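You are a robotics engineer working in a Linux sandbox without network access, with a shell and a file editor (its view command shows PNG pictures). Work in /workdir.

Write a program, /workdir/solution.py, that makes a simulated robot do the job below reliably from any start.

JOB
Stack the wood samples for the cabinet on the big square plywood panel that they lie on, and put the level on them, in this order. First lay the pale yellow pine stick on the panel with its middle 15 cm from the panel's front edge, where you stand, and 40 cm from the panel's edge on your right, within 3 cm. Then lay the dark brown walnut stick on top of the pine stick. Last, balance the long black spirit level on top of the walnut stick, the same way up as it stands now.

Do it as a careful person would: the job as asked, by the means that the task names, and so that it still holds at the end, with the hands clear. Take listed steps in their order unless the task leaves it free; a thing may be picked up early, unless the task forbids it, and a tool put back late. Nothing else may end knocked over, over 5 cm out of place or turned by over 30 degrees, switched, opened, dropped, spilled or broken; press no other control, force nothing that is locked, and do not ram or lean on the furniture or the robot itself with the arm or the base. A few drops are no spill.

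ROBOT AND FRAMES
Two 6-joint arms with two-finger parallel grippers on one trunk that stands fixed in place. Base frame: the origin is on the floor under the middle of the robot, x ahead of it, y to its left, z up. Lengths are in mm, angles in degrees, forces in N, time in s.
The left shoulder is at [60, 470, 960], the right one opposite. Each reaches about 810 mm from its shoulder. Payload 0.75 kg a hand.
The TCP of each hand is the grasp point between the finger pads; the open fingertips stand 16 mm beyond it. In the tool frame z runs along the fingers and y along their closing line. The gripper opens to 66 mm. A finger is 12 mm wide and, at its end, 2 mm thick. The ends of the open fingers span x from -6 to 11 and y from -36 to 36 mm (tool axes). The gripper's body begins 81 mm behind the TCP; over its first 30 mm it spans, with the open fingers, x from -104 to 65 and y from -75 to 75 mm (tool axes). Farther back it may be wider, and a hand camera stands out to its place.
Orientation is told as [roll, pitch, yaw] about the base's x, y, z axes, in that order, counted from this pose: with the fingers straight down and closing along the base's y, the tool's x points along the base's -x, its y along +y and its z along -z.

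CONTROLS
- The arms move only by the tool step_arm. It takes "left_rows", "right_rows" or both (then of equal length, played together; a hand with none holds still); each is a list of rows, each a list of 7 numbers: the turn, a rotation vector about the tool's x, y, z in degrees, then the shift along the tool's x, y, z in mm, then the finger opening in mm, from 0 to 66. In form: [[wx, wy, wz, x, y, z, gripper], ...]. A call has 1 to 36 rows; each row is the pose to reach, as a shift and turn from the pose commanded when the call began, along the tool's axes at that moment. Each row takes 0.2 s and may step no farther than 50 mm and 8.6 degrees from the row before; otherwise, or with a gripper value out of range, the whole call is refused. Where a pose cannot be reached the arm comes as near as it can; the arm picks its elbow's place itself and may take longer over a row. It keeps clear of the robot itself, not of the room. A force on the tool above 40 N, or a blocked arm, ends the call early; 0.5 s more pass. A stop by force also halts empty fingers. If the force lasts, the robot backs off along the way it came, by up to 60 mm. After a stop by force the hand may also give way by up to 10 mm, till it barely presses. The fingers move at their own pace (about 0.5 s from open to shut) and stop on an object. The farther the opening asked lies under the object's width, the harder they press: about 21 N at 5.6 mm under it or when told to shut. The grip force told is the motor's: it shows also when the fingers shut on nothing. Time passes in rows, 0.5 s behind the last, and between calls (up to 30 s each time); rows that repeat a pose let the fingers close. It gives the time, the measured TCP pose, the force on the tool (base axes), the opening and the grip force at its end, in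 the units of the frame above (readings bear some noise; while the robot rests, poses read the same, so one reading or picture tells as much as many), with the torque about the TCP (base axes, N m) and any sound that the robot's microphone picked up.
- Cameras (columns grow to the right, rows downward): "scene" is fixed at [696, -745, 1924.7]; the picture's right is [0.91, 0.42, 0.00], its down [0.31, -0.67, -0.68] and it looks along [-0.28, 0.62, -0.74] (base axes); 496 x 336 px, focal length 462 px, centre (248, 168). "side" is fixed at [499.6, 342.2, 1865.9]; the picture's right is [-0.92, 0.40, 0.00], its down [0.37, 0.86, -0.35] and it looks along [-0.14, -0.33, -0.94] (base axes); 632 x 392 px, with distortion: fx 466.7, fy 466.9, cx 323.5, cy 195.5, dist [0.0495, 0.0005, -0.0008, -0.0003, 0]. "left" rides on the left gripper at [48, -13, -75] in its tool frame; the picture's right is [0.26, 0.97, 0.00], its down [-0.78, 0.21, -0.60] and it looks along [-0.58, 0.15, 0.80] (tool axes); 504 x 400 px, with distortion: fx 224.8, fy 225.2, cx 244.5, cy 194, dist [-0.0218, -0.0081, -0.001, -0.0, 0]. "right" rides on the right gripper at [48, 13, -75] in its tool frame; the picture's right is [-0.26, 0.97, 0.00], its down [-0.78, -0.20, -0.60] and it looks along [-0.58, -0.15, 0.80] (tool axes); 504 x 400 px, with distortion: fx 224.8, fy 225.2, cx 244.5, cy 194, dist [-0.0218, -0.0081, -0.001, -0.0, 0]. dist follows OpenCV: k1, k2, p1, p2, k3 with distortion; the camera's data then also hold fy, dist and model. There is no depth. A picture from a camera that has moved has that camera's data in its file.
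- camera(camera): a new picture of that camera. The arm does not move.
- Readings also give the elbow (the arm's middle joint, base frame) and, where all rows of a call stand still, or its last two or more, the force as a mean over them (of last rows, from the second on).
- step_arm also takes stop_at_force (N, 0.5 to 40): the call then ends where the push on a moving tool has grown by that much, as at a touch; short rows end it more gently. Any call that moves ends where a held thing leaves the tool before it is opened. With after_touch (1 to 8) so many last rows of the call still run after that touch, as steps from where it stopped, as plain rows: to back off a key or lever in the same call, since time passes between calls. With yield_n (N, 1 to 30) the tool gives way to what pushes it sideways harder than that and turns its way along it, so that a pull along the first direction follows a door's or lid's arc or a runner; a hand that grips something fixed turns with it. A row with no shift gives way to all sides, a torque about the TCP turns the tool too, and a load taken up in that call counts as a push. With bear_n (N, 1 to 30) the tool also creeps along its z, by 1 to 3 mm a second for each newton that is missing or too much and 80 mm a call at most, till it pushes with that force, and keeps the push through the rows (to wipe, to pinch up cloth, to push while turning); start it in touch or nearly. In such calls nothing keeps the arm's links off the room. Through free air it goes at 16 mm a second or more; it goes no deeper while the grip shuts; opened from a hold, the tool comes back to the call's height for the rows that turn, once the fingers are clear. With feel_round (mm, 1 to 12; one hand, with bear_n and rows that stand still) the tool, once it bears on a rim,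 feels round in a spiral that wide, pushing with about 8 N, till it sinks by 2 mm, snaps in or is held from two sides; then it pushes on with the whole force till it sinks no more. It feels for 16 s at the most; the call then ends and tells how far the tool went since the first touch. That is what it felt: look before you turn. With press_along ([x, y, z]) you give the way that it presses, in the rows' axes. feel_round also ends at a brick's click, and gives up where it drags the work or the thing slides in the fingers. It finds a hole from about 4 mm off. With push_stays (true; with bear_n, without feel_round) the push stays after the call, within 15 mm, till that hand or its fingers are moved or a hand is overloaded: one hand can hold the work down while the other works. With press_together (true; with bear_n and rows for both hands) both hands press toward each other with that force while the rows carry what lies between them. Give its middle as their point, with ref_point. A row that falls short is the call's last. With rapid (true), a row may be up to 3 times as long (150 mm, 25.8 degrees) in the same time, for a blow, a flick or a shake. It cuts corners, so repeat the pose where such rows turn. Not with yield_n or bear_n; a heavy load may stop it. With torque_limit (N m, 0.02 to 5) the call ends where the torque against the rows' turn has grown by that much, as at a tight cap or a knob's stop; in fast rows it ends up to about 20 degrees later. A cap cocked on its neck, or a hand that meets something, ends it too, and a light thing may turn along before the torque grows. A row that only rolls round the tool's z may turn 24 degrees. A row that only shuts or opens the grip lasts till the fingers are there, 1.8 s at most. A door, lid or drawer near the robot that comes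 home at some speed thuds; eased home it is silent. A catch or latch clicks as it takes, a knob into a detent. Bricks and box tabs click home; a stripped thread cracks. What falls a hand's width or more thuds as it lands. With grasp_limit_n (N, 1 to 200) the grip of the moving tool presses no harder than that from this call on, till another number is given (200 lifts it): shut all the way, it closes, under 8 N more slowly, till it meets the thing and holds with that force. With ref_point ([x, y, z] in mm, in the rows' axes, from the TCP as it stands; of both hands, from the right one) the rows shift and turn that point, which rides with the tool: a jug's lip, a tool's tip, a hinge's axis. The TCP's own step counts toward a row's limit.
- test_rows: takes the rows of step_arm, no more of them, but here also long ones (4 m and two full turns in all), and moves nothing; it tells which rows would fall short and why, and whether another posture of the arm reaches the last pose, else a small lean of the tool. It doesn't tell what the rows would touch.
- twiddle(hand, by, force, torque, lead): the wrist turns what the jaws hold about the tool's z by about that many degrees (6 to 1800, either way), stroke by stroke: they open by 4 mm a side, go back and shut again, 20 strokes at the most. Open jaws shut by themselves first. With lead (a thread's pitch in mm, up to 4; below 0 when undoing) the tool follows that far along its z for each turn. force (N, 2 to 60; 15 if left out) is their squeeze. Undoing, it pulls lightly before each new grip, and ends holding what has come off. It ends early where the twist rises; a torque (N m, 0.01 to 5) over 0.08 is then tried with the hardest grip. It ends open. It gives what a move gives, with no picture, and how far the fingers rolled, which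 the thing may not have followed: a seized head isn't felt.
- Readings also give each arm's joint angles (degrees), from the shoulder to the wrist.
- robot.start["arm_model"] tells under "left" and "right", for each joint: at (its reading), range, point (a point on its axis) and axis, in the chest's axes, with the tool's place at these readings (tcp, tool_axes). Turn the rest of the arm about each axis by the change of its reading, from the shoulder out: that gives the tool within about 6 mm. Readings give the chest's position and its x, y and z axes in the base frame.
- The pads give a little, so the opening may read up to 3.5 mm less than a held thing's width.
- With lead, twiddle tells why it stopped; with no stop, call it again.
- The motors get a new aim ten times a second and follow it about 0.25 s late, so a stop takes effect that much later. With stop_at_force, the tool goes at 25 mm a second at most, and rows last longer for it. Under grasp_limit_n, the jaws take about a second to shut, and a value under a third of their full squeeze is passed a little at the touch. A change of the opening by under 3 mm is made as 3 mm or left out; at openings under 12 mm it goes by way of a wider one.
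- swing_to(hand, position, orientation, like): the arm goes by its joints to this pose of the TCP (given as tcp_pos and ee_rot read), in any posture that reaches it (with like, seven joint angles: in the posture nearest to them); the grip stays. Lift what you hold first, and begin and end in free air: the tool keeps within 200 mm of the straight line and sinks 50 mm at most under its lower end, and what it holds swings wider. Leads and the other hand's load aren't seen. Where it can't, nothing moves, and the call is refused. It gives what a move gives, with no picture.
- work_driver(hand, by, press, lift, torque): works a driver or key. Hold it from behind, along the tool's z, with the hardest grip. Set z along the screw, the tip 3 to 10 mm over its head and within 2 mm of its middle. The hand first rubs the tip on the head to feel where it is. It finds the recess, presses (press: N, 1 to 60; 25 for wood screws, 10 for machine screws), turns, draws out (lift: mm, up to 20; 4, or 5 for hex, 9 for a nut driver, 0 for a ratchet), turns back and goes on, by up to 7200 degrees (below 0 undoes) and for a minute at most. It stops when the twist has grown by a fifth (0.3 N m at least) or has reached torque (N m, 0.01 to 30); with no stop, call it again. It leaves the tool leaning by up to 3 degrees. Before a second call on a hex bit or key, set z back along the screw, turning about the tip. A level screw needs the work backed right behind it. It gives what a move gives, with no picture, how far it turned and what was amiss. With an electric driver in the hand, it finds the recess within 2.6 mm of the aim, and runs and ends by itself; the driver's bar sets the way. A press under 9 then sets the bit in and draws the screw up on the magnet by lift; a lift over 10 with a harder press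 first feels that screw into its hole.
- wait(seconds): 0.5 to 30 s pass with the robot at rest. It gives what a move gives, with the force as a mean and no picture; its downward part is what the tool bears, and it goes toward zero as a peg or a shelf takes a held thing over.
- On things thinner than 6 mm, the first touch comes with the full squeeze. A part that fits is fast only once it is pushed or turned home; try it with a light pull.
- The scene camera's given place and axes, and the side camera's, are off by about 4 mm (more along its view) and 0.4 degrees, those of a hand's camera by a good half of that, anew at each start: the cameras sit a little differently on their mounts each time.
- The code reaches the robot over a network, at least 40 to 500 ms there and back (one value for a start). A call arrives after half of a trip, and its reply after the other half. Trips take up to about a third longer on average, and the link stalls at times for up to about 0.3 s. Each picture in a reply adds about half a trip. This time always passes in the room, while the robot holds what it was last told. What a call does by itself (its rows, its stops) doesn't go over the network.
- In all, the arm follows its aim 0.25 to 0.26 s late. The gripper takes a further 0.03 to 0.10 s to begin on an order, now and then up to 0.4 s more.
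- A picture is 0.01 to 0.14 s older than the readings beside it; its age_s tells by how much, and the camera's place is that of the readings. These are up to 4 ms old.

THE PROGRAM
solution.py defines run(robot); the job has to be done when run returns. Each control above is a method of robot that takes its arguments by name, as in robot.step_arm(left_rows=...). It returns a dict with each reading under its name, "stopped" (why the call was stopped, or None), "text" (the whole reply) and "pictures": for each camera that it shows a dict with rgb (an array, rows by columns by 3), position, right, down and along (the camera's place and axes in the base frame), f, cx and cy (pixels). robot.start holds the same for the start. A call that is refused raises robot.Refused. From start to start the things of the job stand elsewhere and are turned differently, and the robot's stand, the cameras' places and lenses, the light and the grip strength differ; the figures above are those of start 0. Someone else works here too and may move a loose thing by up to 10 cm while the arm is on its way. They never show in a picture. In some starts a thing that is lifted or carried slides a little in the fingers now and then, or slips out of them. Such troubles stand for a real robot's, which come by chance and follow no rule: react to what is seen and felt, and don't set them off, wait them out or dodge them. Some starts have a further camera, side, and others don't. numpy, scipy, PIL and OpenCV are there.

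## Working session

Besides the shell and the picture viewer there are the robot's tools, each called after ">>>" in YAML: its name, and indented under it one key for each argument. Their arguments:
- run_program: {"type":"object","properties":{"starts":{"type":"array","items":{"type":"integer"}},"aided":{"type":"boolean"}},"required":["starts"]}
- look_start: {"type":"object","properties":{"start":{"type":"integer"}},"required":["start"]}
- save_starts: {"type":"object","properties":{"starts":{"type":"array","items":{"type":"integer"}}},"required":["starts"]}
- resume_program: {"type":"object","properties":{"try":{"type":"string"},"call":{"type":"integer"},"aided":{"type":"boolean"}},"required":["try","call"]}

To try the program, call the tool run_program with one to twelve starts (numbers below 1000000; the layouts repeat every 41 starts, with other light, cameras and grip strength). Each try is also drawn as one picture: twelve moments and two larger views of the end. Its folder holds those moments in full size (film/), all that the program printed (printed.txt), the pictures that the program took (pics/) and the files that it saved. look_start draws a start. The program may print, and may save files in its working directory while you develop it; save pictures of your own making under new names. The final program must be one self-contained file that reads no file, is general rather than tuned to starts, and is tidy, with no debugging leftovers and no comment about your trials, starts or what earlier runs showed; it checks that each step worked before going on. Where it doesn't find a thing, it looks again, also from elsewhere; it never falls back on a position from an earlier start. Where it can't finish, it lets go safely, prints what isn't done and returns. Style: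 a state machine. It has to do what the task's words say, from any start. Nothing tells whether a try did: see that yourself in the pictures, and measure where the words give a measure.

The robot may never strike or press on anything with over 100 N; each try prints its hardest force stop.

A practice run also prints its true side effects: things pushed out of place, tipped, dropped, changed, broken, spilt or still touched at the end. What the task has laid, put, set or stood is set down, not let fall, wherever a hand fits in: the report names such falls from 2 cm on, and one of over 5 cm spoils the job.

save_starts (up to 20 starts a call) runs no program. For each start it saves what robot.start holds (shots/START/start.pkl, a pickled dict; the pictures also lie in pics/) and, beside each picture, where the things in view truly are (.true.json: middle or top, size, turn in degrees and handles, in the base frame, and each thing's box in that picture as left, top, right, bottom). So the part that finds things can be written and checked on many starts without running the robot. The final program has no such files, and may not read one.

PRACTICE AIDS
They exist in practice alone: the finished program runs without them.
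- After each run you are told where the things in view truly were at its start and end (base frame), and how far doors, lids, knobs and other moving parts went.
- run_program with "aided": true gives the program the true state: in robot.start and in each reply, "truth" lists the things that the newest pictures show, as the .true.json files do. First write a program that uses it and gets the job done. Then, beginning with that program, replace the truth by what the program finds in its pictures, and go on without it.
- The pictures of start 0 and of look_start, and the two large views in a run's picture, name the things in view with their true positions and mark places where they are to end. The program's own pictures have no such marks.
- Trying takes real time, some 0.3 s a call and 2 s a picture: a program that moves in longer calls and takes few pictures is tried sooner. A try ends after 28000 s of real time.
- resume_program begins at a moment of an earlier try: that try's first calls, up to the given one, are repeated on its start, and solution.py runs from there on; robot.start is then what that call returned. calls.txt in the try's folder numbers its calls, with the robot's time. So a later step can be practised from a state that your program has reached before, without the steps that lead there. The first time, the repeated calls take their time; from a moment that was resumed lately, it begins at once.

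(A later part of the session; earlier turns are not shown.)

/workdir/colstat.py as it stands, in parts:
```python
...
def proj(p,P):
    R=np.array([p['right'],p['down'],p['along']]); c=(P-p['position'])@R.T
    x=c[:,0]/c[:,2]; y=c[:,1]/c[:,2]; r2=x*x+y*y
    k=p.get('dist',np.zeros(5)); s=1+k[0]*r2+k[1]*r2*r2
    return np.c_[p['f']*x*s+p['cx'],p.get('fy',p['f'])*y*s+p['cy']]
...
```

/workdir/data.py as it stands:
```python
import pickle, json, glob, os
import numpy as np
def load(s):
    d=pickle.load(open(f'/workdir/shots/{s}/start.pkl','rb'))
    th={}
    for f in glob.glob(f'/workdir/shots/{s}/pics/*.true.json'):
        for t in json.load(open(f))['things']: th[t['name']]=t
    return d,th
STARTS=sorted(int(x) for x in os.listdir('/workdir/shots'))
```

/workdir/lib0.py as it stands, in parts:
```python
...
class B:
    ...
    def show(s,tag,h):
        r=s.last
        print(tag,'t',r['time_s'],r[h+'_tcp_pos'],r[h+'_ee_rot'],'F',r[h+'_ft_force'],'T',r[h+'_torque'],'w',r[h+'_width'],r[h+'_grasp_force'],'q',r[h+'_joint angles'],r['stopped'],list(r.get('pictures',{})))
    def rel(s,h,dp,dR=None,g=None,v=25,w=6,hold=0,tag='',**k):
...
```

```bash
mkdir -p /workdir/src; cd /workdir/src; cat > a_base.py <<'E'
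"""Stack the pine stick, the walnut stick and the spirit level on the plywood panel.

Lengths are in mm and angles in degrees.  Poses are 4x4 matrices in the base frame.  A thing's
own x runs along its length and its z points up.
"""
import itertools
from dataclasses import dataclass

import cv2
import numpy as np
from scipy.spatial.transform import Rotation

ORDER = ("pine", "walnut", "level")
SIZES = {"pine": (170.0, 39.0, 46.0), "walnut": (204.0, 32.0, 31.0), "level": (472.0, 24.0, 46.0)}
PANEL_SIDE = 1525.0
PANEL_TOP = 932.0
GOAL_ON_PANEL = (150.0, 400.0)  # from the front edge, from the right edge
HANDS = ("left", "right")
FULL_OPENING = 66.0

UP = np.array([0.0, 0.0, 1.0])
FINGERS_DOWN = np.diag([-1.0, 1.0, -1.0])


# ---------------------------------------------------------------- geometry

def turn(vector):
    return Rotation.from_rotvec(vector, degrees=True).as_matrix()


def turn_of(matrix):
    return Rotation.from_matrix(matrix).as_rotvec(degrees=True)


def make_pose(position, axes=None):
    pose = np.eye(4)
    pose[:3, 3] = position
    if axes is not None:
        pose[:3, :3] = axes
    return pose


def flat_pose(x, y, z, yaw):
    cos, sin = np.cos(np.radians(yaw)), np.sin(np.radians(yaw))
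    return np.array([[cos, -sin, 0, x], [sin, cos, 0, y], [0, 0, 1, z], [0, 0, 0, 1.0]])


def inverse(pose):
    return make_pose(-pose[:3, :3].T @ pose[:3, 3], pose[:3, :3].T)


def carry(pose, points):
    return points @ pose[:3, :3].T + pose[:3, 3]


def nudged(pose, change):
    """The pose shifted by change[:3] and turned about its own origin by change[3:]."""
    return make_pose(pose[:3, 3] + change[:3], turn(change[3:]) @ pose[:3, :3])


def raised(pose, height):
    return make_pose(pose[:3, 3] + height * UP, pose[:3, :3])


def change_between(start, end):
    return np.r_[end[:3, 3] - start[:3, 3], turn_of(end[:3, :3] @ start[:3, :3].T)]


def yaw_of(pose):
    return np.degrees(np.arctan2(pose[1, 0], pose[0, 0]))


def wrap(angle, period=360.0):
    return (angle + period / 2) % period - period / 2


def ramp(value, zero, one):
    return np.clip((value - zero) / (one - zero), 0.0, 1.0)


def box_corners(low, high):
    return np.array(list(itertools.product(*zip(low, high))), float)


@dataclass
class Thing:
    name: str
    size: np.ndarray
    pose: np.ndarray

    @property
    def middle(self):
        return self.pose[:3, 3]

    def corners(self):
        return carry(self.pose, box_corners(-self.size / 2, self.size / 2))

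    def at(self, pose):
        return Thing(self.name, self.size, pose)

    def distance(self, points):
        """Signed distance of points from the box."""
        outside = np.abs((points - self.middle) @ self.pose[:3, :3]) - self.size / 2
        return np.linalg.norm(np.maximum(outside, 0), axis=-1) + np.minimum(outside.max(-1), 0)
E
cat > b_vision.py <<'E'


# ---------------------------------------------------------------- pictures

def finger_corners(side, opening):
    """Corners of a hull round one finger, in tool axes."""
    rings = ((18, -5, 10, 0, 4), (-12, -18, 20, 1, 17), (-58, -38, 32, 7, 34), (-80, -45, 34, 7, 36))
    return np.vstack([box_corners((x0, side * (opening / 2 + y0), z), (x1, side * (opening / 2 + y1), z))
                      for z, x0, x1, y0, y1 in rings])


def sample(image, pixels):
    """Bilinear values of an image at pixels of any shape (..., 2)."""
    flat = np.ascontiguousarray(pixels, np.float32).reshape(-1, 2)
    padded = np.zeros((-(-max(len(flat), 1) // 1024) * 1024, 2), np.float32)
    padded[:len(flat)] = flat
    values = cv2.remap(image, padded.reshape(-1, 1024, 2), None, cv2.INTER_LINEAR,
                       borderMode=cv2.BORDER_REPLICATE)
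    return values.reshape((-1,) + image.shape[2:])[:len(flat)].reshape(pixels.shape[:-1] + image.shape[2:])


class View:
    """A picture, its colour classes, and the pose of the mount that its camera rides on.

    The mount of a hand camera is the tool; a fixed camera is its own mount.
    """

    def __init__(self, name, picture, mount=None):
        self.name = name
        self.rgb = picture["rgb"].astype(np.float32)
        self.focal = np.array([picture["f"], picture.get("fy", picture["f"])])
        self.centre = np.array([picture["cx"], picture["cy"]]) - 0.5
        self.dist = np.asarray(picture.get("dist", np.zeros(5)), float)
        axes = np.array([picture["right"], picture["down"], picture["along"]]).T
        camera = make_pose(picture["position"], Rotation.from_matrix(axes).as_matrix())
        self.told = camera if mount is None else mount
        self.mount = self.told.copy()
        self.on_mount = inverse(self.told) @ camera
        self.clear = np.ones(self.rgb.shape[:2], np.float32)
        self.classes = {}

    @property
    def camera(self):
        return self.mount @ self.on_mount

    def project(self, points, camera=None):
        """Pixels of points; those that the lens cannot take in get a pixel far outside."""
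        local = carry(inverse(self.camera if camera is None else camera), points)
        depth = np.maximum(local[..., 2], 1e-3)
        x, y = local[..., 0] / depth, local[..., 1] / depth
        valid = (local[..., 2] > 5) & (x * x + y * y < 3.2)
        x, y = x * valid, y * valid
        k1, k2, p1, p2, k3 = self.dist
        r2 = x * x + y * y
        scale = 1 + r2 * (k1 + r2 * (k2 + r2 * k3))
        bent = np.stack([x * scale + 2 * p1 * x * y + p2 * (r2 + 2 * x * x),
                         y * scale + p1 * (r2 + 2 * y * y) + 2 * p2 * x * y], -1)
        return np.where(valid[..., None], bent * self.focal + self.centre, -1e4)

    def shows(self, pixels, border=3):
        height, width = self.clear.shape
        inside = ((pixels >= border) & (pixels < (width - border, height - border))).all(-1)
        return inside & (sample(self.clear, pixels) > 0.5)

    def hide(self, corners, margin):
        """Mark the picture of a convex part of the robot as hidden."""
        mix = np.linspace(0, 1, 9)[:, None, None, None]
        pixels = self.project(mix * corners[:, None] + (1 - mix) * corners[None]).reshape(-1, 2)
        pixels = pixels[pixels[:, 0] > -1e3]
        if len(pixels) > 2:
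            hull = cv2.convexHull(np.round(pixels).astype(np.int32))
            cv2.fillConvexPoly(self.clear, hull, 0)
            cv2.polylines(self.clear, [hull], True, 0, 2 * margin + 1)

    def classify(self):
        """Sort the pixels by their colour relative to the bare panel's, which cancels the light."""
        smooth = cv2.GaussianBlur(self.rgb, (0, 0), 0.8) + 2
        ground = np.stack(np.meshgrid(np.arange(260, 700, 8), np.arange(-700, 700, 8), PANEL_TOP), -1)
        pixels = self.project(ground.reshape(-1, 3))
        colours = sample(smooth, pixels[self.shows(pixels)])
        if len(colours) < 50:
            colours = smooth[::4, ::4].reshape(-1, 3)
        colours = colours[colours[:, 1] > 0.65 * np.percentile(colours[:, 1], 90)]
        blueness = np.log(colours[:, 2] / colours[:, 0])
        self.white = np.median(colours[blueness > np.percentile(blueness, 80) - 0.08], 0)
        red, light, blue = np.moveaxis(np.log(smooth / self.white), -1, 0)
        red, blue = red - light, blue - light
        vial = ramp(-red, 0.03, 0.09) * ramp(-blue, 0.12, 0.3) * ramp(light, -1.0, -0.7)
        grey = ramp(np.abs(red), 0.15, 0.08) * ramp(blue, -0.25, -0.12)
        self.classes = {
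            "pine": ramp(-blue, 0.24, 0.33) * ramp(red, 0.0, 0.05) * ramp(red + 0.5 * blue, 0.06, 0.0)
            * ramp(light, -2.2, -1.8),
            "walnut": ramp(red, 0.08, 0.16) * ramp(red + 0.5 * blue, 0.03, 0.1) * ramp(light, -0.35, -0.6),
            "level": np.maximum(grey * ramp(light, -0.4, -0.7), vial),
            "vial": vial,
            "panel": ramp(light, -0.75, -0.45) * ramp(blue, -0.17, -0.09) * ramp(red, 0.13, 0.07),
            "blue": ramp(blue - red, 0.3, 0.5) * ramp(light, -2.0, -1.5),
        }
        self.classes = {name: value.astype(np.float32) for name, value in self.classes.items()}


# ---------------------------------------------------------------- outlines

def outline_edges(thing, eye):
    """The edges that bound a thing as seen from the eye, as (start, end, a point inside)."""
    if thing.name == "panel":
        corner, back, left = carry(thing.pose, np.array([[0, 0, 0], [330, 0, 0], [0, PANEL_SIDE, 0.0]]))
        inside = carry(thing.pose, np.array([40.0, 40.0, 0.0])) - corner
        return [(corner, back, inside), (corner, left, inside)]
    half = thing.size / 2
    local_eye = carry(inverse(thing.pose), eye)
    edges = []
    for along in range(3):
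        a, b = (along + 1) % 3, (along + 2) % 3
        for sign_a, sign_b in itertools.product((-1, 1), repeat=2):
            if (sign_a * local_eye[a] > half[a]) != (sign_b * local_eye[b] > half[b]):
                ends = np.zeros((2, 3))
                ends[:, along] = -half[along], half[along]
                ends[:, a], ends[:, b] = sign_a * half[a], sign_b * half[b]
                inward = -thing.pose[:3, :3] @ ends.mean(0)
                edges.append((*carry(thing.pose, ends), inward))
    return edges


def blocked(eye, points, thing):
    """Which lines of sight from the eye to the points pass through the thing."""
    into = inverse(thing.pose)
    start = carry(into, eye)
    rays = carry(into, points) - start
    rays[np.abs(rays) < 1e-9] = 1e-9
    hits = (np.array([[[-1.0]], [[1.0]]]) * (thing.size / 2 + 1.0) - start) / rays
    enter, leave = hits.min(0).max(-1), hits.max(0).min(-1)
    return (enter < leave) & (leave > 0) & (enter < 0.995)


def outline(view, thing, others, spacing=4.0):
    """Visible points on a thing's outline: where they are, their pixels and outward normals."""
    eye = view.camera[:3, 3]
    found = [np.zeros((0, 7))]
    for start, end, inward in outline_edges(thing, eye):
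        length = np.linalg.norm(end - start)
        points = np.linspace(start, end, int(length / 1.5))
        pixels = view.project(points)
        tangents = view.project(points + (end - start) / length) - pixels
        speeds = np.linalg.norm(tangents, axis=1)
        usable = view.shows(pixels) & (speeds > 0.02) & (speeds < 50)
        run = np.cumsum(1.5 * np.where(usable, speeds, 0))
        step = spacing * (2.5 if thing.name == "panel" else 1.0)
        keep = usable & (np.diff(np.floor(run / step), prepend=0) > 0) & (run > 2) & (run < run[-1] - 2)
        points, pixels, tangents = points[keep], pixels[keep], tangents[keep] / speeds[keep, None]
        normals = tangents[:, ::-1] * (1, -1)
        towards = view.project(points + inward / np.linalg.norm(inward)) - pixels
        normals *= -np.sign((normals * towards).sum(1))[:, None]
        found.append(np.hstack([points, pixels, normals]))
    found = np.vstack(found)
    for other in others:
        if other.name not in (thing.name, "panel") and len(found):
            found = found[~blocked(eye, found[:, :3], other)]
    return found[:, :3], found[:, 3:5], found[:, 5:]


def class_step(view, name, pixels, normals):
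    """How clearly the thing's colour ends at these pixels (-1 to 1)."""
    depths = np.array([1.5, 3.0])[:, None] * normals[..., None, :]
    inner = sample(view.classes[name], pixels[..., None, :] - depths).mean(-1)
    outer = sample(view.classes[name], pixels[..., None, :] + depths).mean(-1)
    return inner - outer


def find_edges(view, name, pixels, normals, reach):
    """For each outline point, the offset along its normal of the real edge, and its weight."""
    offsets = np.arange(-reach, reach + 0.1, 0.5)
    line = pixels[:, None] + offsets[:, None] * normals[:, None]
    normal = normals[:, None]
    rows = np.arange(len(pixels))
    nearness = np.exp(-0.5 * (offsets / reach) ** 2)
    seen = view.shows(line, 2) & view.shows(line + 2 * normal, 0) & view.shows(line - 2 * normal, 0)
    step = class_step(view, name, line, normal) * seen
    if reach > 4:
        best = (step * nearness).argmax(1)
        return offsets[best], ramp(step[rows, best], 0.3, 0.7)
    along = normal[..., ::-1] * (1, -1)
    change = sum(sample(view.rgb, line + shift * along + 0.75 * normal)
                 - sample(view.rgb, line + shift * along - 0.75 * normal) for shift in (-1.3, 0, 1.3))
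    strength = np.linalg.norm(change / (3 * view.white), axis=-1) * seen
    best = np.clip((strength * nearness * (step > 0.15)).argmax(1), 1, len(offsets) - 2)
    before, peak, after = (strength[rows, best + k] for k in (-1, 0, 1))
    fine = np.clip(0.25 * (after - before) / np.maximum(2 * peak - before - after, 1e-4), -0.5, 0.5)
    return offsets[best] + fine, ramp(step[rows, best], 0.15, 0.5) * ramp(peak, 0.04, 0.12)


def edge_rows(view, points, pixels, normals, pivot):
    """How the points' offsets along their normals change with a shift and a turn about the pivot."""
    slopes = np.stack([((view.project(points + 0.1 * axis) - pixels) * normals).sum(1) * 10
                       for axis in np.eye(3)], 1)
    return np.hstack([slopes, np.radians(np.cross(points - pivot, slopes))])


def spread(shift, angle, axes=np.eye(3)):
    """Information matrix of a pose that is known to within these deviations along the axes."""
    both = np.kron(np.eye(2), axes)
    return both @ np.diag(1 / np.r_[np.broadcast_to(shift, 3), np.broadcast_to(angle, 3)] ** 2) @ both.T


def fit(views, things, priors, reaches=(12, 9, 6, 3, 3, 2.5), grips=()):
    """Move the things and the camera mounts till the outlines lie on the edges in the pictures.

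    priors maps each name to (pose, information).  A grip (hand, thing, pose in the tool,
    information) ties a held thing to the mount of that hand's camera.
    """
    names = [view.name for view in views] + [thing.name for thing in things]
    block = {name: slice(6 * i, 6 * i + 6) for i, name in enumerate(names)}
    for reach in reaches:
        poses = {view.name: view.mount for view in views} | {thing.name: thing.pose for thing in things}
        matrix, vector = np.zeros((6 * len(names),) * 2), np.zeros(6 * len(names))
        for name in names:
            pose, information = priors[name]
            matrix[block[name], block[name]] += information
            vector[block[name]] += information @ change_between(poses[name], pose)
        for hand, name, in_tool, information in grips:
            rows = np.zeros((6, len(vector)))
            rows[:, block[name]], rows[:, block[hand]] = np.eye(6), -np.eye(6)
            rows[:3, block[hand]][:, 3:] = np.radians(np.cross(np.eye(3), poses[name][:3, 3] - poses[hand][:3, 3]))
            matrix += rows.T @ information @ rows
            vector += rows.T @ information @ change_between(poses[name], poses[hand] @ in_tool)
        measured = []
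        for view, thing in itertools.product(views, things):
            points, pixels, normals = outline(view, thing, things)
            if len(points):
                offsets, weights = find_edges(view, thing.name, pixels, normals, reach)
                rows = np.zeros((len(points), len(vector)))
                rows[:, block[thing.name]] = edge_rows(view, points, pixels, normals, thing.middle)
                rows[:, block[view.name]] = -edge_rows(view, points, pixels, normals, view.mount[:3, 3])
                measured.append(np.c_[rows, offsets, weights])
        measured = np.vstack(measured + [np.zeros((0, len(vector) + 2))])
        rows, offsets, weights = measured[:, :-2], measured[:, -2], measured[:, -1]
        noise = max(1.0, reach / 4)
        step = np.zeros(len(vector))
        for tolerance in (reach, reach / 2, reach / 4, reach / 4):
            weighted = rows.T * weights / (1 + ((offsets - rows @ step) / tolerance) ** 2) / noise ** 2
            total = matrix + weighted @ rows
            step = np.linalg.solve(total, vector + weighted @ offsets)
        for view in views:
            view.mount = nudged(view.mount, step[block[view.name]])
        for thing in things:
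            thing.pose = nudged(thing.pose, step[block[thing.name]])
    covariance = np.linalg.inv(total)
    return {name: covariance[block[name], block[name]] for name in names}


def agreement(view, thing, others):
    """How many outline points of the thing the view should show, and how many it does show."""
    _, pixels, normals = outline(view, thing, others)
    if not len(pixels):
        return 0, 0.0
    offsets, weights = find_edges(view, thing.name, pixels, normals, 3)
    return len(pixels), float(((weights > 0.3) & (np.abs(offsets) < 1.6)).sum())


def aim_camera(view, things, span):
    """Turn a hand camera's mount, by up to span, to where its outlines fit the picture best."""
    outlines = [(thing.name, *outline(view, thing, things, 8.0)) for thing in things]
    blurred = {name: cv2.GaussianBlur(view.classes[name], (0, 0), 2.0) for name, *_ in outlines}
    axes = view.camera[:3, :3]
    best = (-np.inf, view.mount)
    for angles in itertools.product(np.arange(-span, span + 0.1), np.arange(-span, span + 0.1),
                                    np.arange(-span, span + 0.1, span / 2)):
        mount = nudged(view.mount, np.r_[0, 0, 0, axes @ angles])
        score = -0.02 * np.dot(angles, angles)
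        for name, points, _, normals in outlines:
            pixels = view.project(points, mount @ view.on_mount)
            sides = sample(blurred[name], np.stack([pixels - 4 * normals, pixels + 4 * normals]))
            score += ((sides[0] - sides[1]) * view.shows(pixels)).sum()
        if score > best[0]:
            best = (score, mount)
    view.mount = best[1]


# ---------------------------------------------------------------- searching the panel

CELL = 4.0
GRID = np.stack(np.meshgrid(np.arange(60, 960, CELL), np.arange(-1000, 900, CELL), indexing="ij"), -1)


def plan_view(views, name, heights):
    """Map from above of where the views show a colour at all of the heights; -1 where none can tell."""
    total, count = np.zeros(GRID.shape[:2]), np.zeros(GRID.shape[:2])
    for view in views:
        pixels = [view.project(np.dstack([GRID, np.full(GRID.shape[:2], z)])) for z in heights]
        seen = np.all([view.shows(p, 1) for p in pixels], 0)
        total += seen * np.min([sample(view.classes[name], p) for p in pixels], 0)
        count += seen
    return np.where(count > 0, total / np.maximum(count, 1), -1).astype(np.float32)


def best_match(image, pattern, yaws, bonus=0.0):
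    """Where and how turned a pattern(along, across) -> weights fits a plan view best."""
    best = (-np.inf, 0.0, 0.0, 0.0)
    steps = np.arange(-70, 71) * CELL
    x, y = np.meshgrid(steps, steps, indexing="ij")
    for yaw in yaws:
        cos, sin = np.cos(np.radians(yaw)), np.sin(np.radians(yaw))
        kernel = pattern(x * cos + y * sin, y * cos - x * sin).astype(np.float32)
        scores = cv2.filter2D(image, -1, kernel, borderType=cv2.BORDER_CONSTANT) + bonus
        cell = np.unravel_index(scores.argmax(), scores.shape)
        best = max(best, (float(scores[cell]), *GRID[cell], float(yaw)))
    return best


def search_thing(views, name, size, foot):
    """The best place for a thing of this size that rests at this height, and how well it fits."""
    def pattern(along, across):
        gap = np.maximum(np.abs(along) - size[0] / 2, np.abs(across) - size[1] / 2)
        inside, ring = gap < -2, (gap > 5) & (gap < 18)
        return inside / inside.sum() - ring / ring.sum()

    image = plan_view(views, name, (foot + 4, foot + size[2] - 3))
    image[image < 0] = 0.3
    bonus = 0.0
    if name == "level":
        vial = np.maximum(plan_view(views, "vial", (foot + size[2],)), 0)
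        bonus = 0.3 * ramp(cv2.GaussianBlur(vial, (0, 0), 3.0), 0.0, 0.15)
    score, x, y, yaw = best_match(image, pattern, np.arange(0, 180, 2.5 if name == "level" else 5), bonus)
    return score, Thing(name, np.array(size), flat_pose(x, y, foot + size[2] / 2, yaw))


def search_panel(views):
    """The panel's front right corner and its yaw, and how well they fit."""
    def pattern(back, left):
        front = (left > 0) & (left < 270) & (np.abs(back) < 22)
        right = (back > 0) & (back < 190) & (np.abs(left) < 22)
        return front * np.sign(back) / front.sum() + right * np.sign(left) / right.sum()

    image = plan_view(views, "panel", (PANEL_TOP,))
    image = np.where(image < 0, 0, 2 * image - 1)
    score, x, y, yaw = best_match(image, pattern, np.arange(-30, 31, 2.0))
    return score / 2, Thing("panel", np.zeros(3), flat_pose(x, y, PANEL_TOP, yaw))
E
cat > ../dev.py <<'E'
import glob
_src=''.join(open(f).read() for f in sorted(glob.glob('/workdir/src/[a-y]_*.py')))
open('/workdir/_mod.py','w').write(_src)
from _mod import *
from data import *
NAMES={'pine':'pine offcut','walnut':'walnut offcut','level':'spirit level'}
def truth_things(th):
    out={}
    for n,k in NAMES.items():
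        if k in th:
            t=th[k]; out[n]=Thing(n,np.array(SIZES[n]),flat_pose(t['centre'][0],t['centre'][1],t['centre'][2],t['yaw']+(90 if n=='pine' else 0)))
    t=th['square plywood panel']; P=flat_pose(*t['centre'][:2],932,t['yaw']+90)@make_pose([-762.5,-762.5,0]); out['panel']=Thing('panel',np.zeros(3),P)
    return out
def draw(view,things,scale=2,cls=False):
    im=view.rgb[...,::-1].copy(); im=255*(im/255)**0.7
    if cls: im=255*np.dstack([view.classes['level']*0.7+view.classes['panel']*0.2,view.classes['pine']+view.classes['panel']*0.2+view.classes['vial'],view.classes['walnut']+view.classes['pine']+view.classes['panel']*0.2]).clip(0,1)
    im[...,1]+=40*(1-view.clear)
    im=cv2.resize(im.clip(0,255).astype(np.uint8),None,fx=scale,fy=scale,interpolation=cv2.INTER_LINEAR)
    for t in things:
        pts,px,n=outline(view,t,things)
        if not len(px): continue
        o,w=find_edges(view,t.name,px,n,3)
        for p,oo,ww in zip(px,o,w):
            cv2.circle(im,tuple(np.round((p+0.5)*scale-0.5).astype(int)),1,(0,255,0) if ww>0.3 and abs(oo)<1.6 else (0,0,255),-1)
    return im
def tile(ims,n,path):
    h=max(i.shape[0] for i in ims); w=max(i.shape[1] for i in ims)
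    ims=[cv2.copyMakeBorder(i,0,h-i.shape[0],0,w-i.shape[1],cv2.BORDER_CONSTANT) for i in ims]
    while len(ims)%n: ims.append(np.zeros_like(ims[0]))
    cv2.imwrite(path,np.vstack([np.hstack(ims[i:i+n]) for i in range(0,len(ims),n)]))
E
cd ..; cat > t1.py <<'E'
from dev import *
import time, sys
from lib0 import pose
np.set_printoptions(precision=1,suppress=True,linewidth=200)
ims=[]
for s in STARTS:
    d,th=load(s); T=truth_things(th); t0=time.time()
    views=[View(c,d['pictures'][c]) for c in sys.argv[1].split(',')]
    for v in views: v.classify()
    things=[];sc=[]
    for n in ORDER:
        a,t=search_thing(views,n,SIZES[n],PANEL_TOP); things.append(t); sc.append(a)
    a,t=search_panel(views); things.append(t); sc.append(a)
    pri={v.name:(v.told,spread((3,3,5),0.35,v.told[:3,:3])) for v in views}
    pri|={t.name:(t.pose,spread((20,20,0.1),(0.02,0.02,5))) for t in things}
    fit(views,things,pri,(6,6,3,3,2.5))
    # errors relative to panel frame
    out=''
    for t in things[:3]:
        e=inverse(things[3].pose)@t.pose; g=inverse(T['panel'].pose)@T[t.name].pose
        out+=' %s %s %5.1f |'%(t.name[0],(e-g)[:2,3],wrap(yaw_of(t.pose)-yaw_of(T[t.name].pose),180))
    print(s,np.array(sc)*100//1,out,'panel',(things[3].pose-T['panel'].pose)[:2,3],'%.2f'%yaw_of(things[3].pose),'%.1fs'%(time.time()-t0))
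    if s in (0,13,21,27): 
        hv=View('right',d['pictures']['right'],make_pose(*pose(d,'right')))
        for sd in (-1,1): hv.hide(carry(hv.told,finger_corners(sd,66)),3)
        hv.classify(); aim_camera(hv,things,6)
        pri={t.name:(t.pose,spread((2,2,0.1),(0.02,0.02,0.5))) for t in things}; pri['right']=(hv.told,spread(8,4))
        fit([hv],things,pri); print('   hand',change_between(hv.told,hv.mount))
        ims+=[draw(views[0],things,1),draw(views[0],things,1,True),draw(hv,things,1),draw(hv,things,1,True)]
tile(ims,4,'v/a.png')
E
python3 t1.py scene
```

```text
0 [ 91.  95. 113.  91.]  p [3.3 1.1]  -0.3 | w [ 4.  -1.5]  -0.0 | l [-2.4 -0.3]  -2.6 | panel [-1.9 12.3] 0.20 2.2s
   hand [ 4.2 10.   5.8  1.9 -1.2 -2.2]
1 [ 93.  96. 118.  87.]  p [ 0.2 -2.8]   0.2 | w [ 3.2 -3.7]  -0.2 | l [ 0.8 -2.5]   1.4 | panel [-6.4 -1.7] 0.77 2.2s
2 [ 90.  91. 118.  88.]  p [1.7 1.6]  -0.3 | w [ 4.9 -1.7]   0.2 | l [4.8 1. ]  -0.5 | panel [-24.3  -1.3] 0.03 2.1s
3 [ 92.  95. 122.  90.]  p [ 2.7 -4.3]  -0.2 | w [ 4.8 -3.8]   0.1 | l [ 0.2 -1.9]   1.0 | panel [-6.8 12.1] 0.60 2.2s
4 [ 91.  97. 123.  92.]  p [ 1.  -0.8]   0.4 | w [ 3.7 -3.4]  -0.1 | l [ 4.6 -2.5]   0.5 | panel [-8.3  8.6] 0.73 2.2s
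5 [ 90.  99. 119.  82.]  p [ 1.1 -5.2]  -0.3 | w [ 2.7 -4.3]   0.3 | l [-5.8 -4.1]  -2.3 | panel [-10.9   0.4] 0.54 2.2s
6 [ 92.  97. 110.  88.]  p [1.9 1.3]  -0.2 | w [ 5.5 -2.9]  -0.0 | l [25.8  4.2]  -0.1 | panel [-11.4   4.1] 0.47 2.2s
7 [ 96.  97. 105.  88.]  p [1.4 9.2]   0.4 | w [5.  4.3]   1.0 | l [5.9 9.7]   0.5 | panel [  5.2 -23.9] 0.87 2.2s
8 [ 89.  91. 123.  90.]  p [ 3.  -0.9]   0.1 | w [ 3.9 -2.9]   0.1 | l [ 4.1 -0.4]  -0.2 | panel [-14.2  10.8] 0.79 2.2s
9 [ 97.  99. 128.  88.]  p [   3.7 -624.3]  -0.0 | w [   7.6 -632.1]   0.1 | l [   8.3 -631.9]  -0.8 | panel [-16.8 632.7] 0.07 2.1s
10 [ 95.  99. 111.  78.]  p [   2.2 -770.3]   0.0 | w [   5.4 -775.8]   0.3 | l [  -1.7 -774.2]  -1.9 | panel [-16.3 776.7] 0.39 2.1s
11 [ 95.  97. 109.  80.]  p [   2.2 -656.2]  -0.2 | w [   5.5 -657.2]   0.3 | l [   5.4 -656.1]   0.6 | panel [-23.  656.6] 0.73 1.8s
12 [ 93.  98. 127.  89.]  p [ 1.9 -1.7]  -0.3 | w [ 5.3 -2.7]   0.6 | l [ 5.1 -1.8]  -0.1 | panel [-5.6  0.1] 0.42 1.5s
13 [ 93.  95. 103.  86.]  p [ 2.7 -0.9]   0.3 | w [ 4.4 -1.9]  -0.1 | l [ 4.4 -1.4]   0.1 | panel [-9.1 -6.2] 0.68 1.4s
   hand [ -6.2 -10.    7.6   0.2  -0.8  -0.9]
14 [ 94.  94. 111.  90.]  p [ 1.2 -3.3]   0.7 | w [ 3.4 -2.3]  -0.0 | l [-5.  -2.6]  -2.1 | panel [-2.5 -1.3] 1.02 1.9s
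15 [ 95.  93. 117.  89.]  p [2.6 5.1]  -0.2 | w [5.6 0.7]   0.4 | l [0.2 2.5]   1.7 | panel [ -7.8 -10. ] 0.43 1.9s
16 [ 89.  92. 114.  78.]  p [   0.5 -203.1]  -0.1 | w [   4.4 -204.2]   0.5 | l [   3.4 -203.7]  -0.0 | panel [ -4.3 202. ] 0.54 1.9s
17 [ 88.  96. 123.  90.]  p [ 2.1 -1.1]  -0.1 | w [ 5.3 -1.9]   0.5 | l [ 5.9 -2.3]   0.0 | panel [-7.9  4. ] 0.46 1.9s
18 [ 92.  94. 126.  88.]  p [3.4 1.3]  -0.4 | w [ 4.4 -1.9]  -0.4 | l [ 5.8 -0.4]  -0.7 | panel [-23.7   7.3] 0.12 1.6s
19 [ 98.  96. 125.  90.]  p [2.5 1.5]  -0.1 | w [ 5.5 -2.7]  -0.6 | l [ 4.5 -0.6]   0.2 | panel [-3.3  5.1] 0.50 1.5s
20 [ 91.  97. 119.  69.]  p [   3.2 -759.9]   0.1 | w [   4.5 -764.6]   0.1 | l [  -2.2 -765.5]  -1.7 | panel [-24.4 772.7] 0.74 1.5s
21 [86. 71. 94. 64.]  p [0.3 1.6]   0.1 | w [11.  33.5]   0.1 | l [2.2 2.1]  -0.0 | panel [-8.5 -1.2] 0.60 1.5s
   hand [-0.5  4.2  5.   0.3 -0.3 -2.3]
22 [ 94.  95. 122.  90.]  p [2.4 2.6]  -0.1 | w [ 4.6 -1.3]   0.1 | l [ 6.9 -1.3]   0.0 | panel [-7.8  9.2] 0.88 1.3s
23 [ 94.  97. 125.  89.]  p [   0.9 -685.1]  -0.3 | w [   3.1 -686.4]  -0.1 | l [   3.4 -686. ]  -0.7 | panel [ -8.4 692.7] 0.27 1.4s
24 [ 91.  93. 118.  81.]  p [-253.6  409.6]  -0.2 | w [-249.6  409.5]  -0.3 | l [-250.2  409.1]  -0.4 | panel [ 262.7 -409.8] 0.65 1.4s
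25 [ 93.  95. 126.  90.]  p [1.5 0.8]  -0.3 | w [ 3.6 -1.2]   0.2 | l [ 5.  -0.3]  -0.7 | panel [-8.5  2.5] 0.20 1.6s
26 [ 85.  96. 125.  73.]  p [   1.1 -723.4]  -0.1 | w [   4.8 -722.5]   0.2 | l [   3.1 -721.7]  -0.1 | panel [-16.1 720.6] 0.88 1.4s
27 [ 92.  95. 107.  74.]  p [   1.7 -599.8]   0.0 | w [   3.7 -601.2]   0.4 | l [   2.8 -600.2]  -0.4 | panel [-15.  602.7] 0.75 1.6s
   hand [-0.8  3.1  3.3  0.1 -0.4  1.2]
28 [ 92.  94. 124.  92.]  p [ 1.3 -1.2]   0.1 | w [ 4.2 -1.5]   0.0 | l [ 4.8 -1.1]  -0.2 | panel [-7.9 -6.6] 0.64 1.9s
29 [ 91.  93. 105.  88.]  p [ 5.3 -0.5]   0.1 | w [ 7.1 -4. ]   0.6 | l [ 8.3 -2.6]  -0.2 | panel [-9.6 10.9] 1.06 2.0s
```

View /workdir/v/a.png

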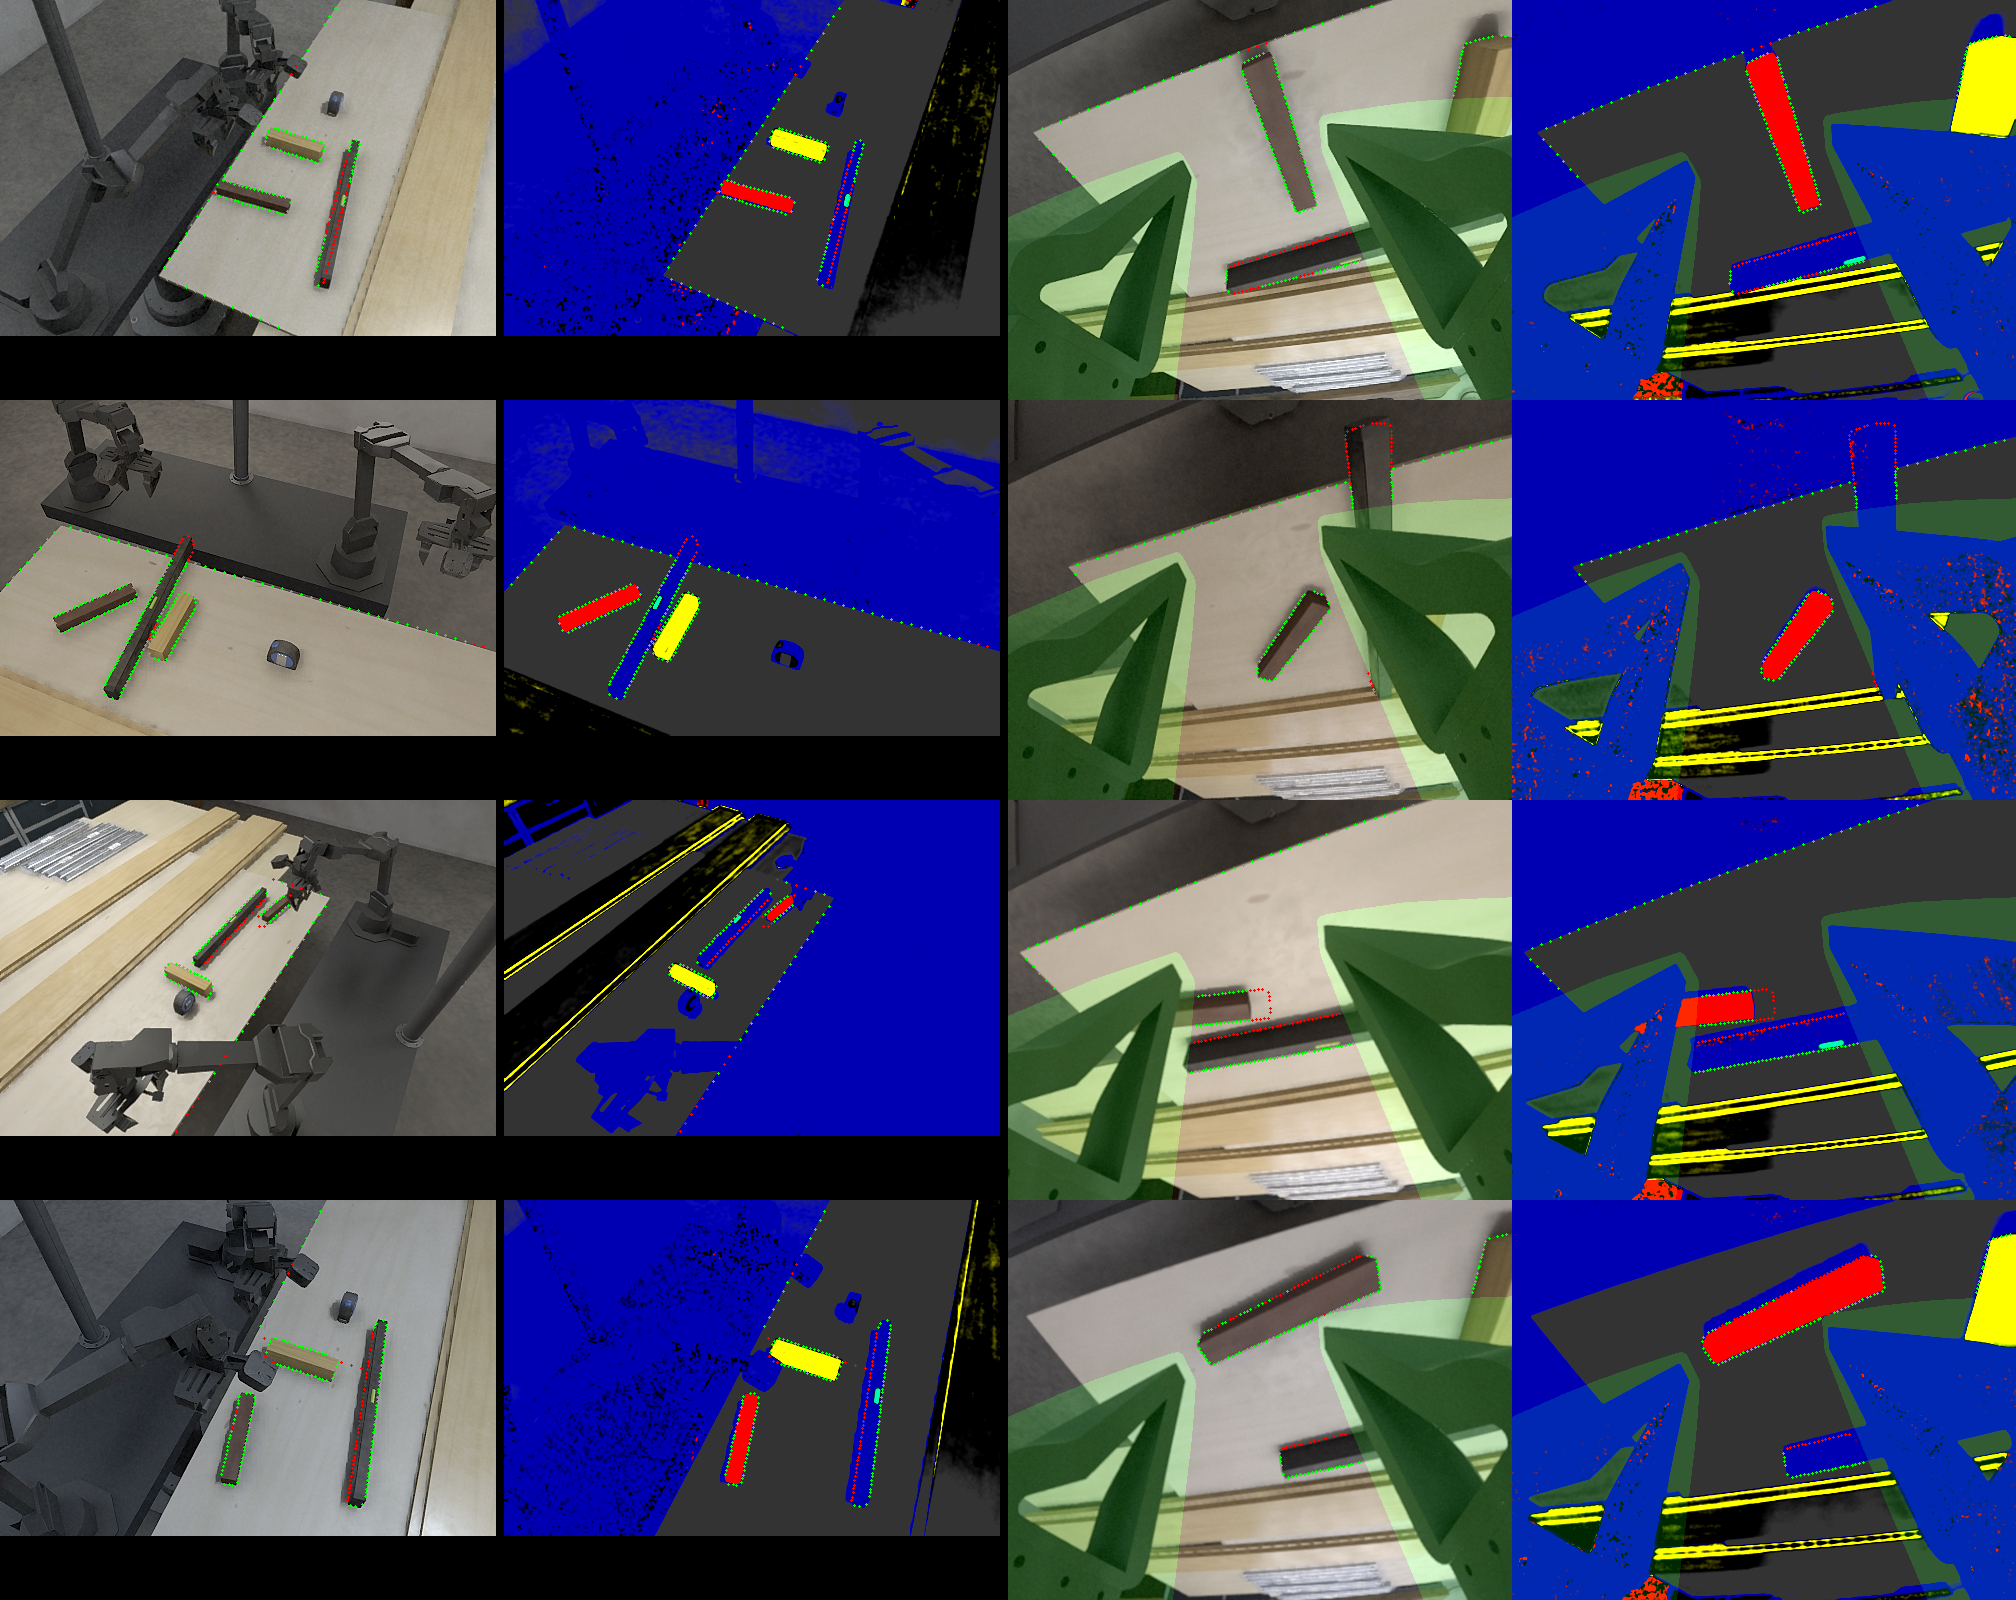

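```bash
cd /workdir; cat > t2.py <<'E'
from dev import *
ims=[]
for s,c in ((0,'scene'),(1,'scene'),(5,'scene'),(27,'scene'),(0,'side'),(1,'side'),(2,'side'),(12,'side'),(14,'side'),(8,'side')):
    d,th=load(s); T=truth_things(th); v=View(c,d['pictures'][c]); v.classify()
    u=v.project(T['level'].middle).astype(int)
    im=v.rgb[u[1]-25:u[1]+25,u[0]-25:u[0]+25]/v.white
    im=(np.log(im+0.02)+2.5)/2.7*255
    ims.append(cv2.resize(im[...,::-1].clip(0,255).astype(np.uint8),None,fx=6,fy=6,interpolation=cv2.INTER_NEAREST))
tile(ims,5,'v/a.png')
E
python3 t2.py
```

```text
(no output)
```

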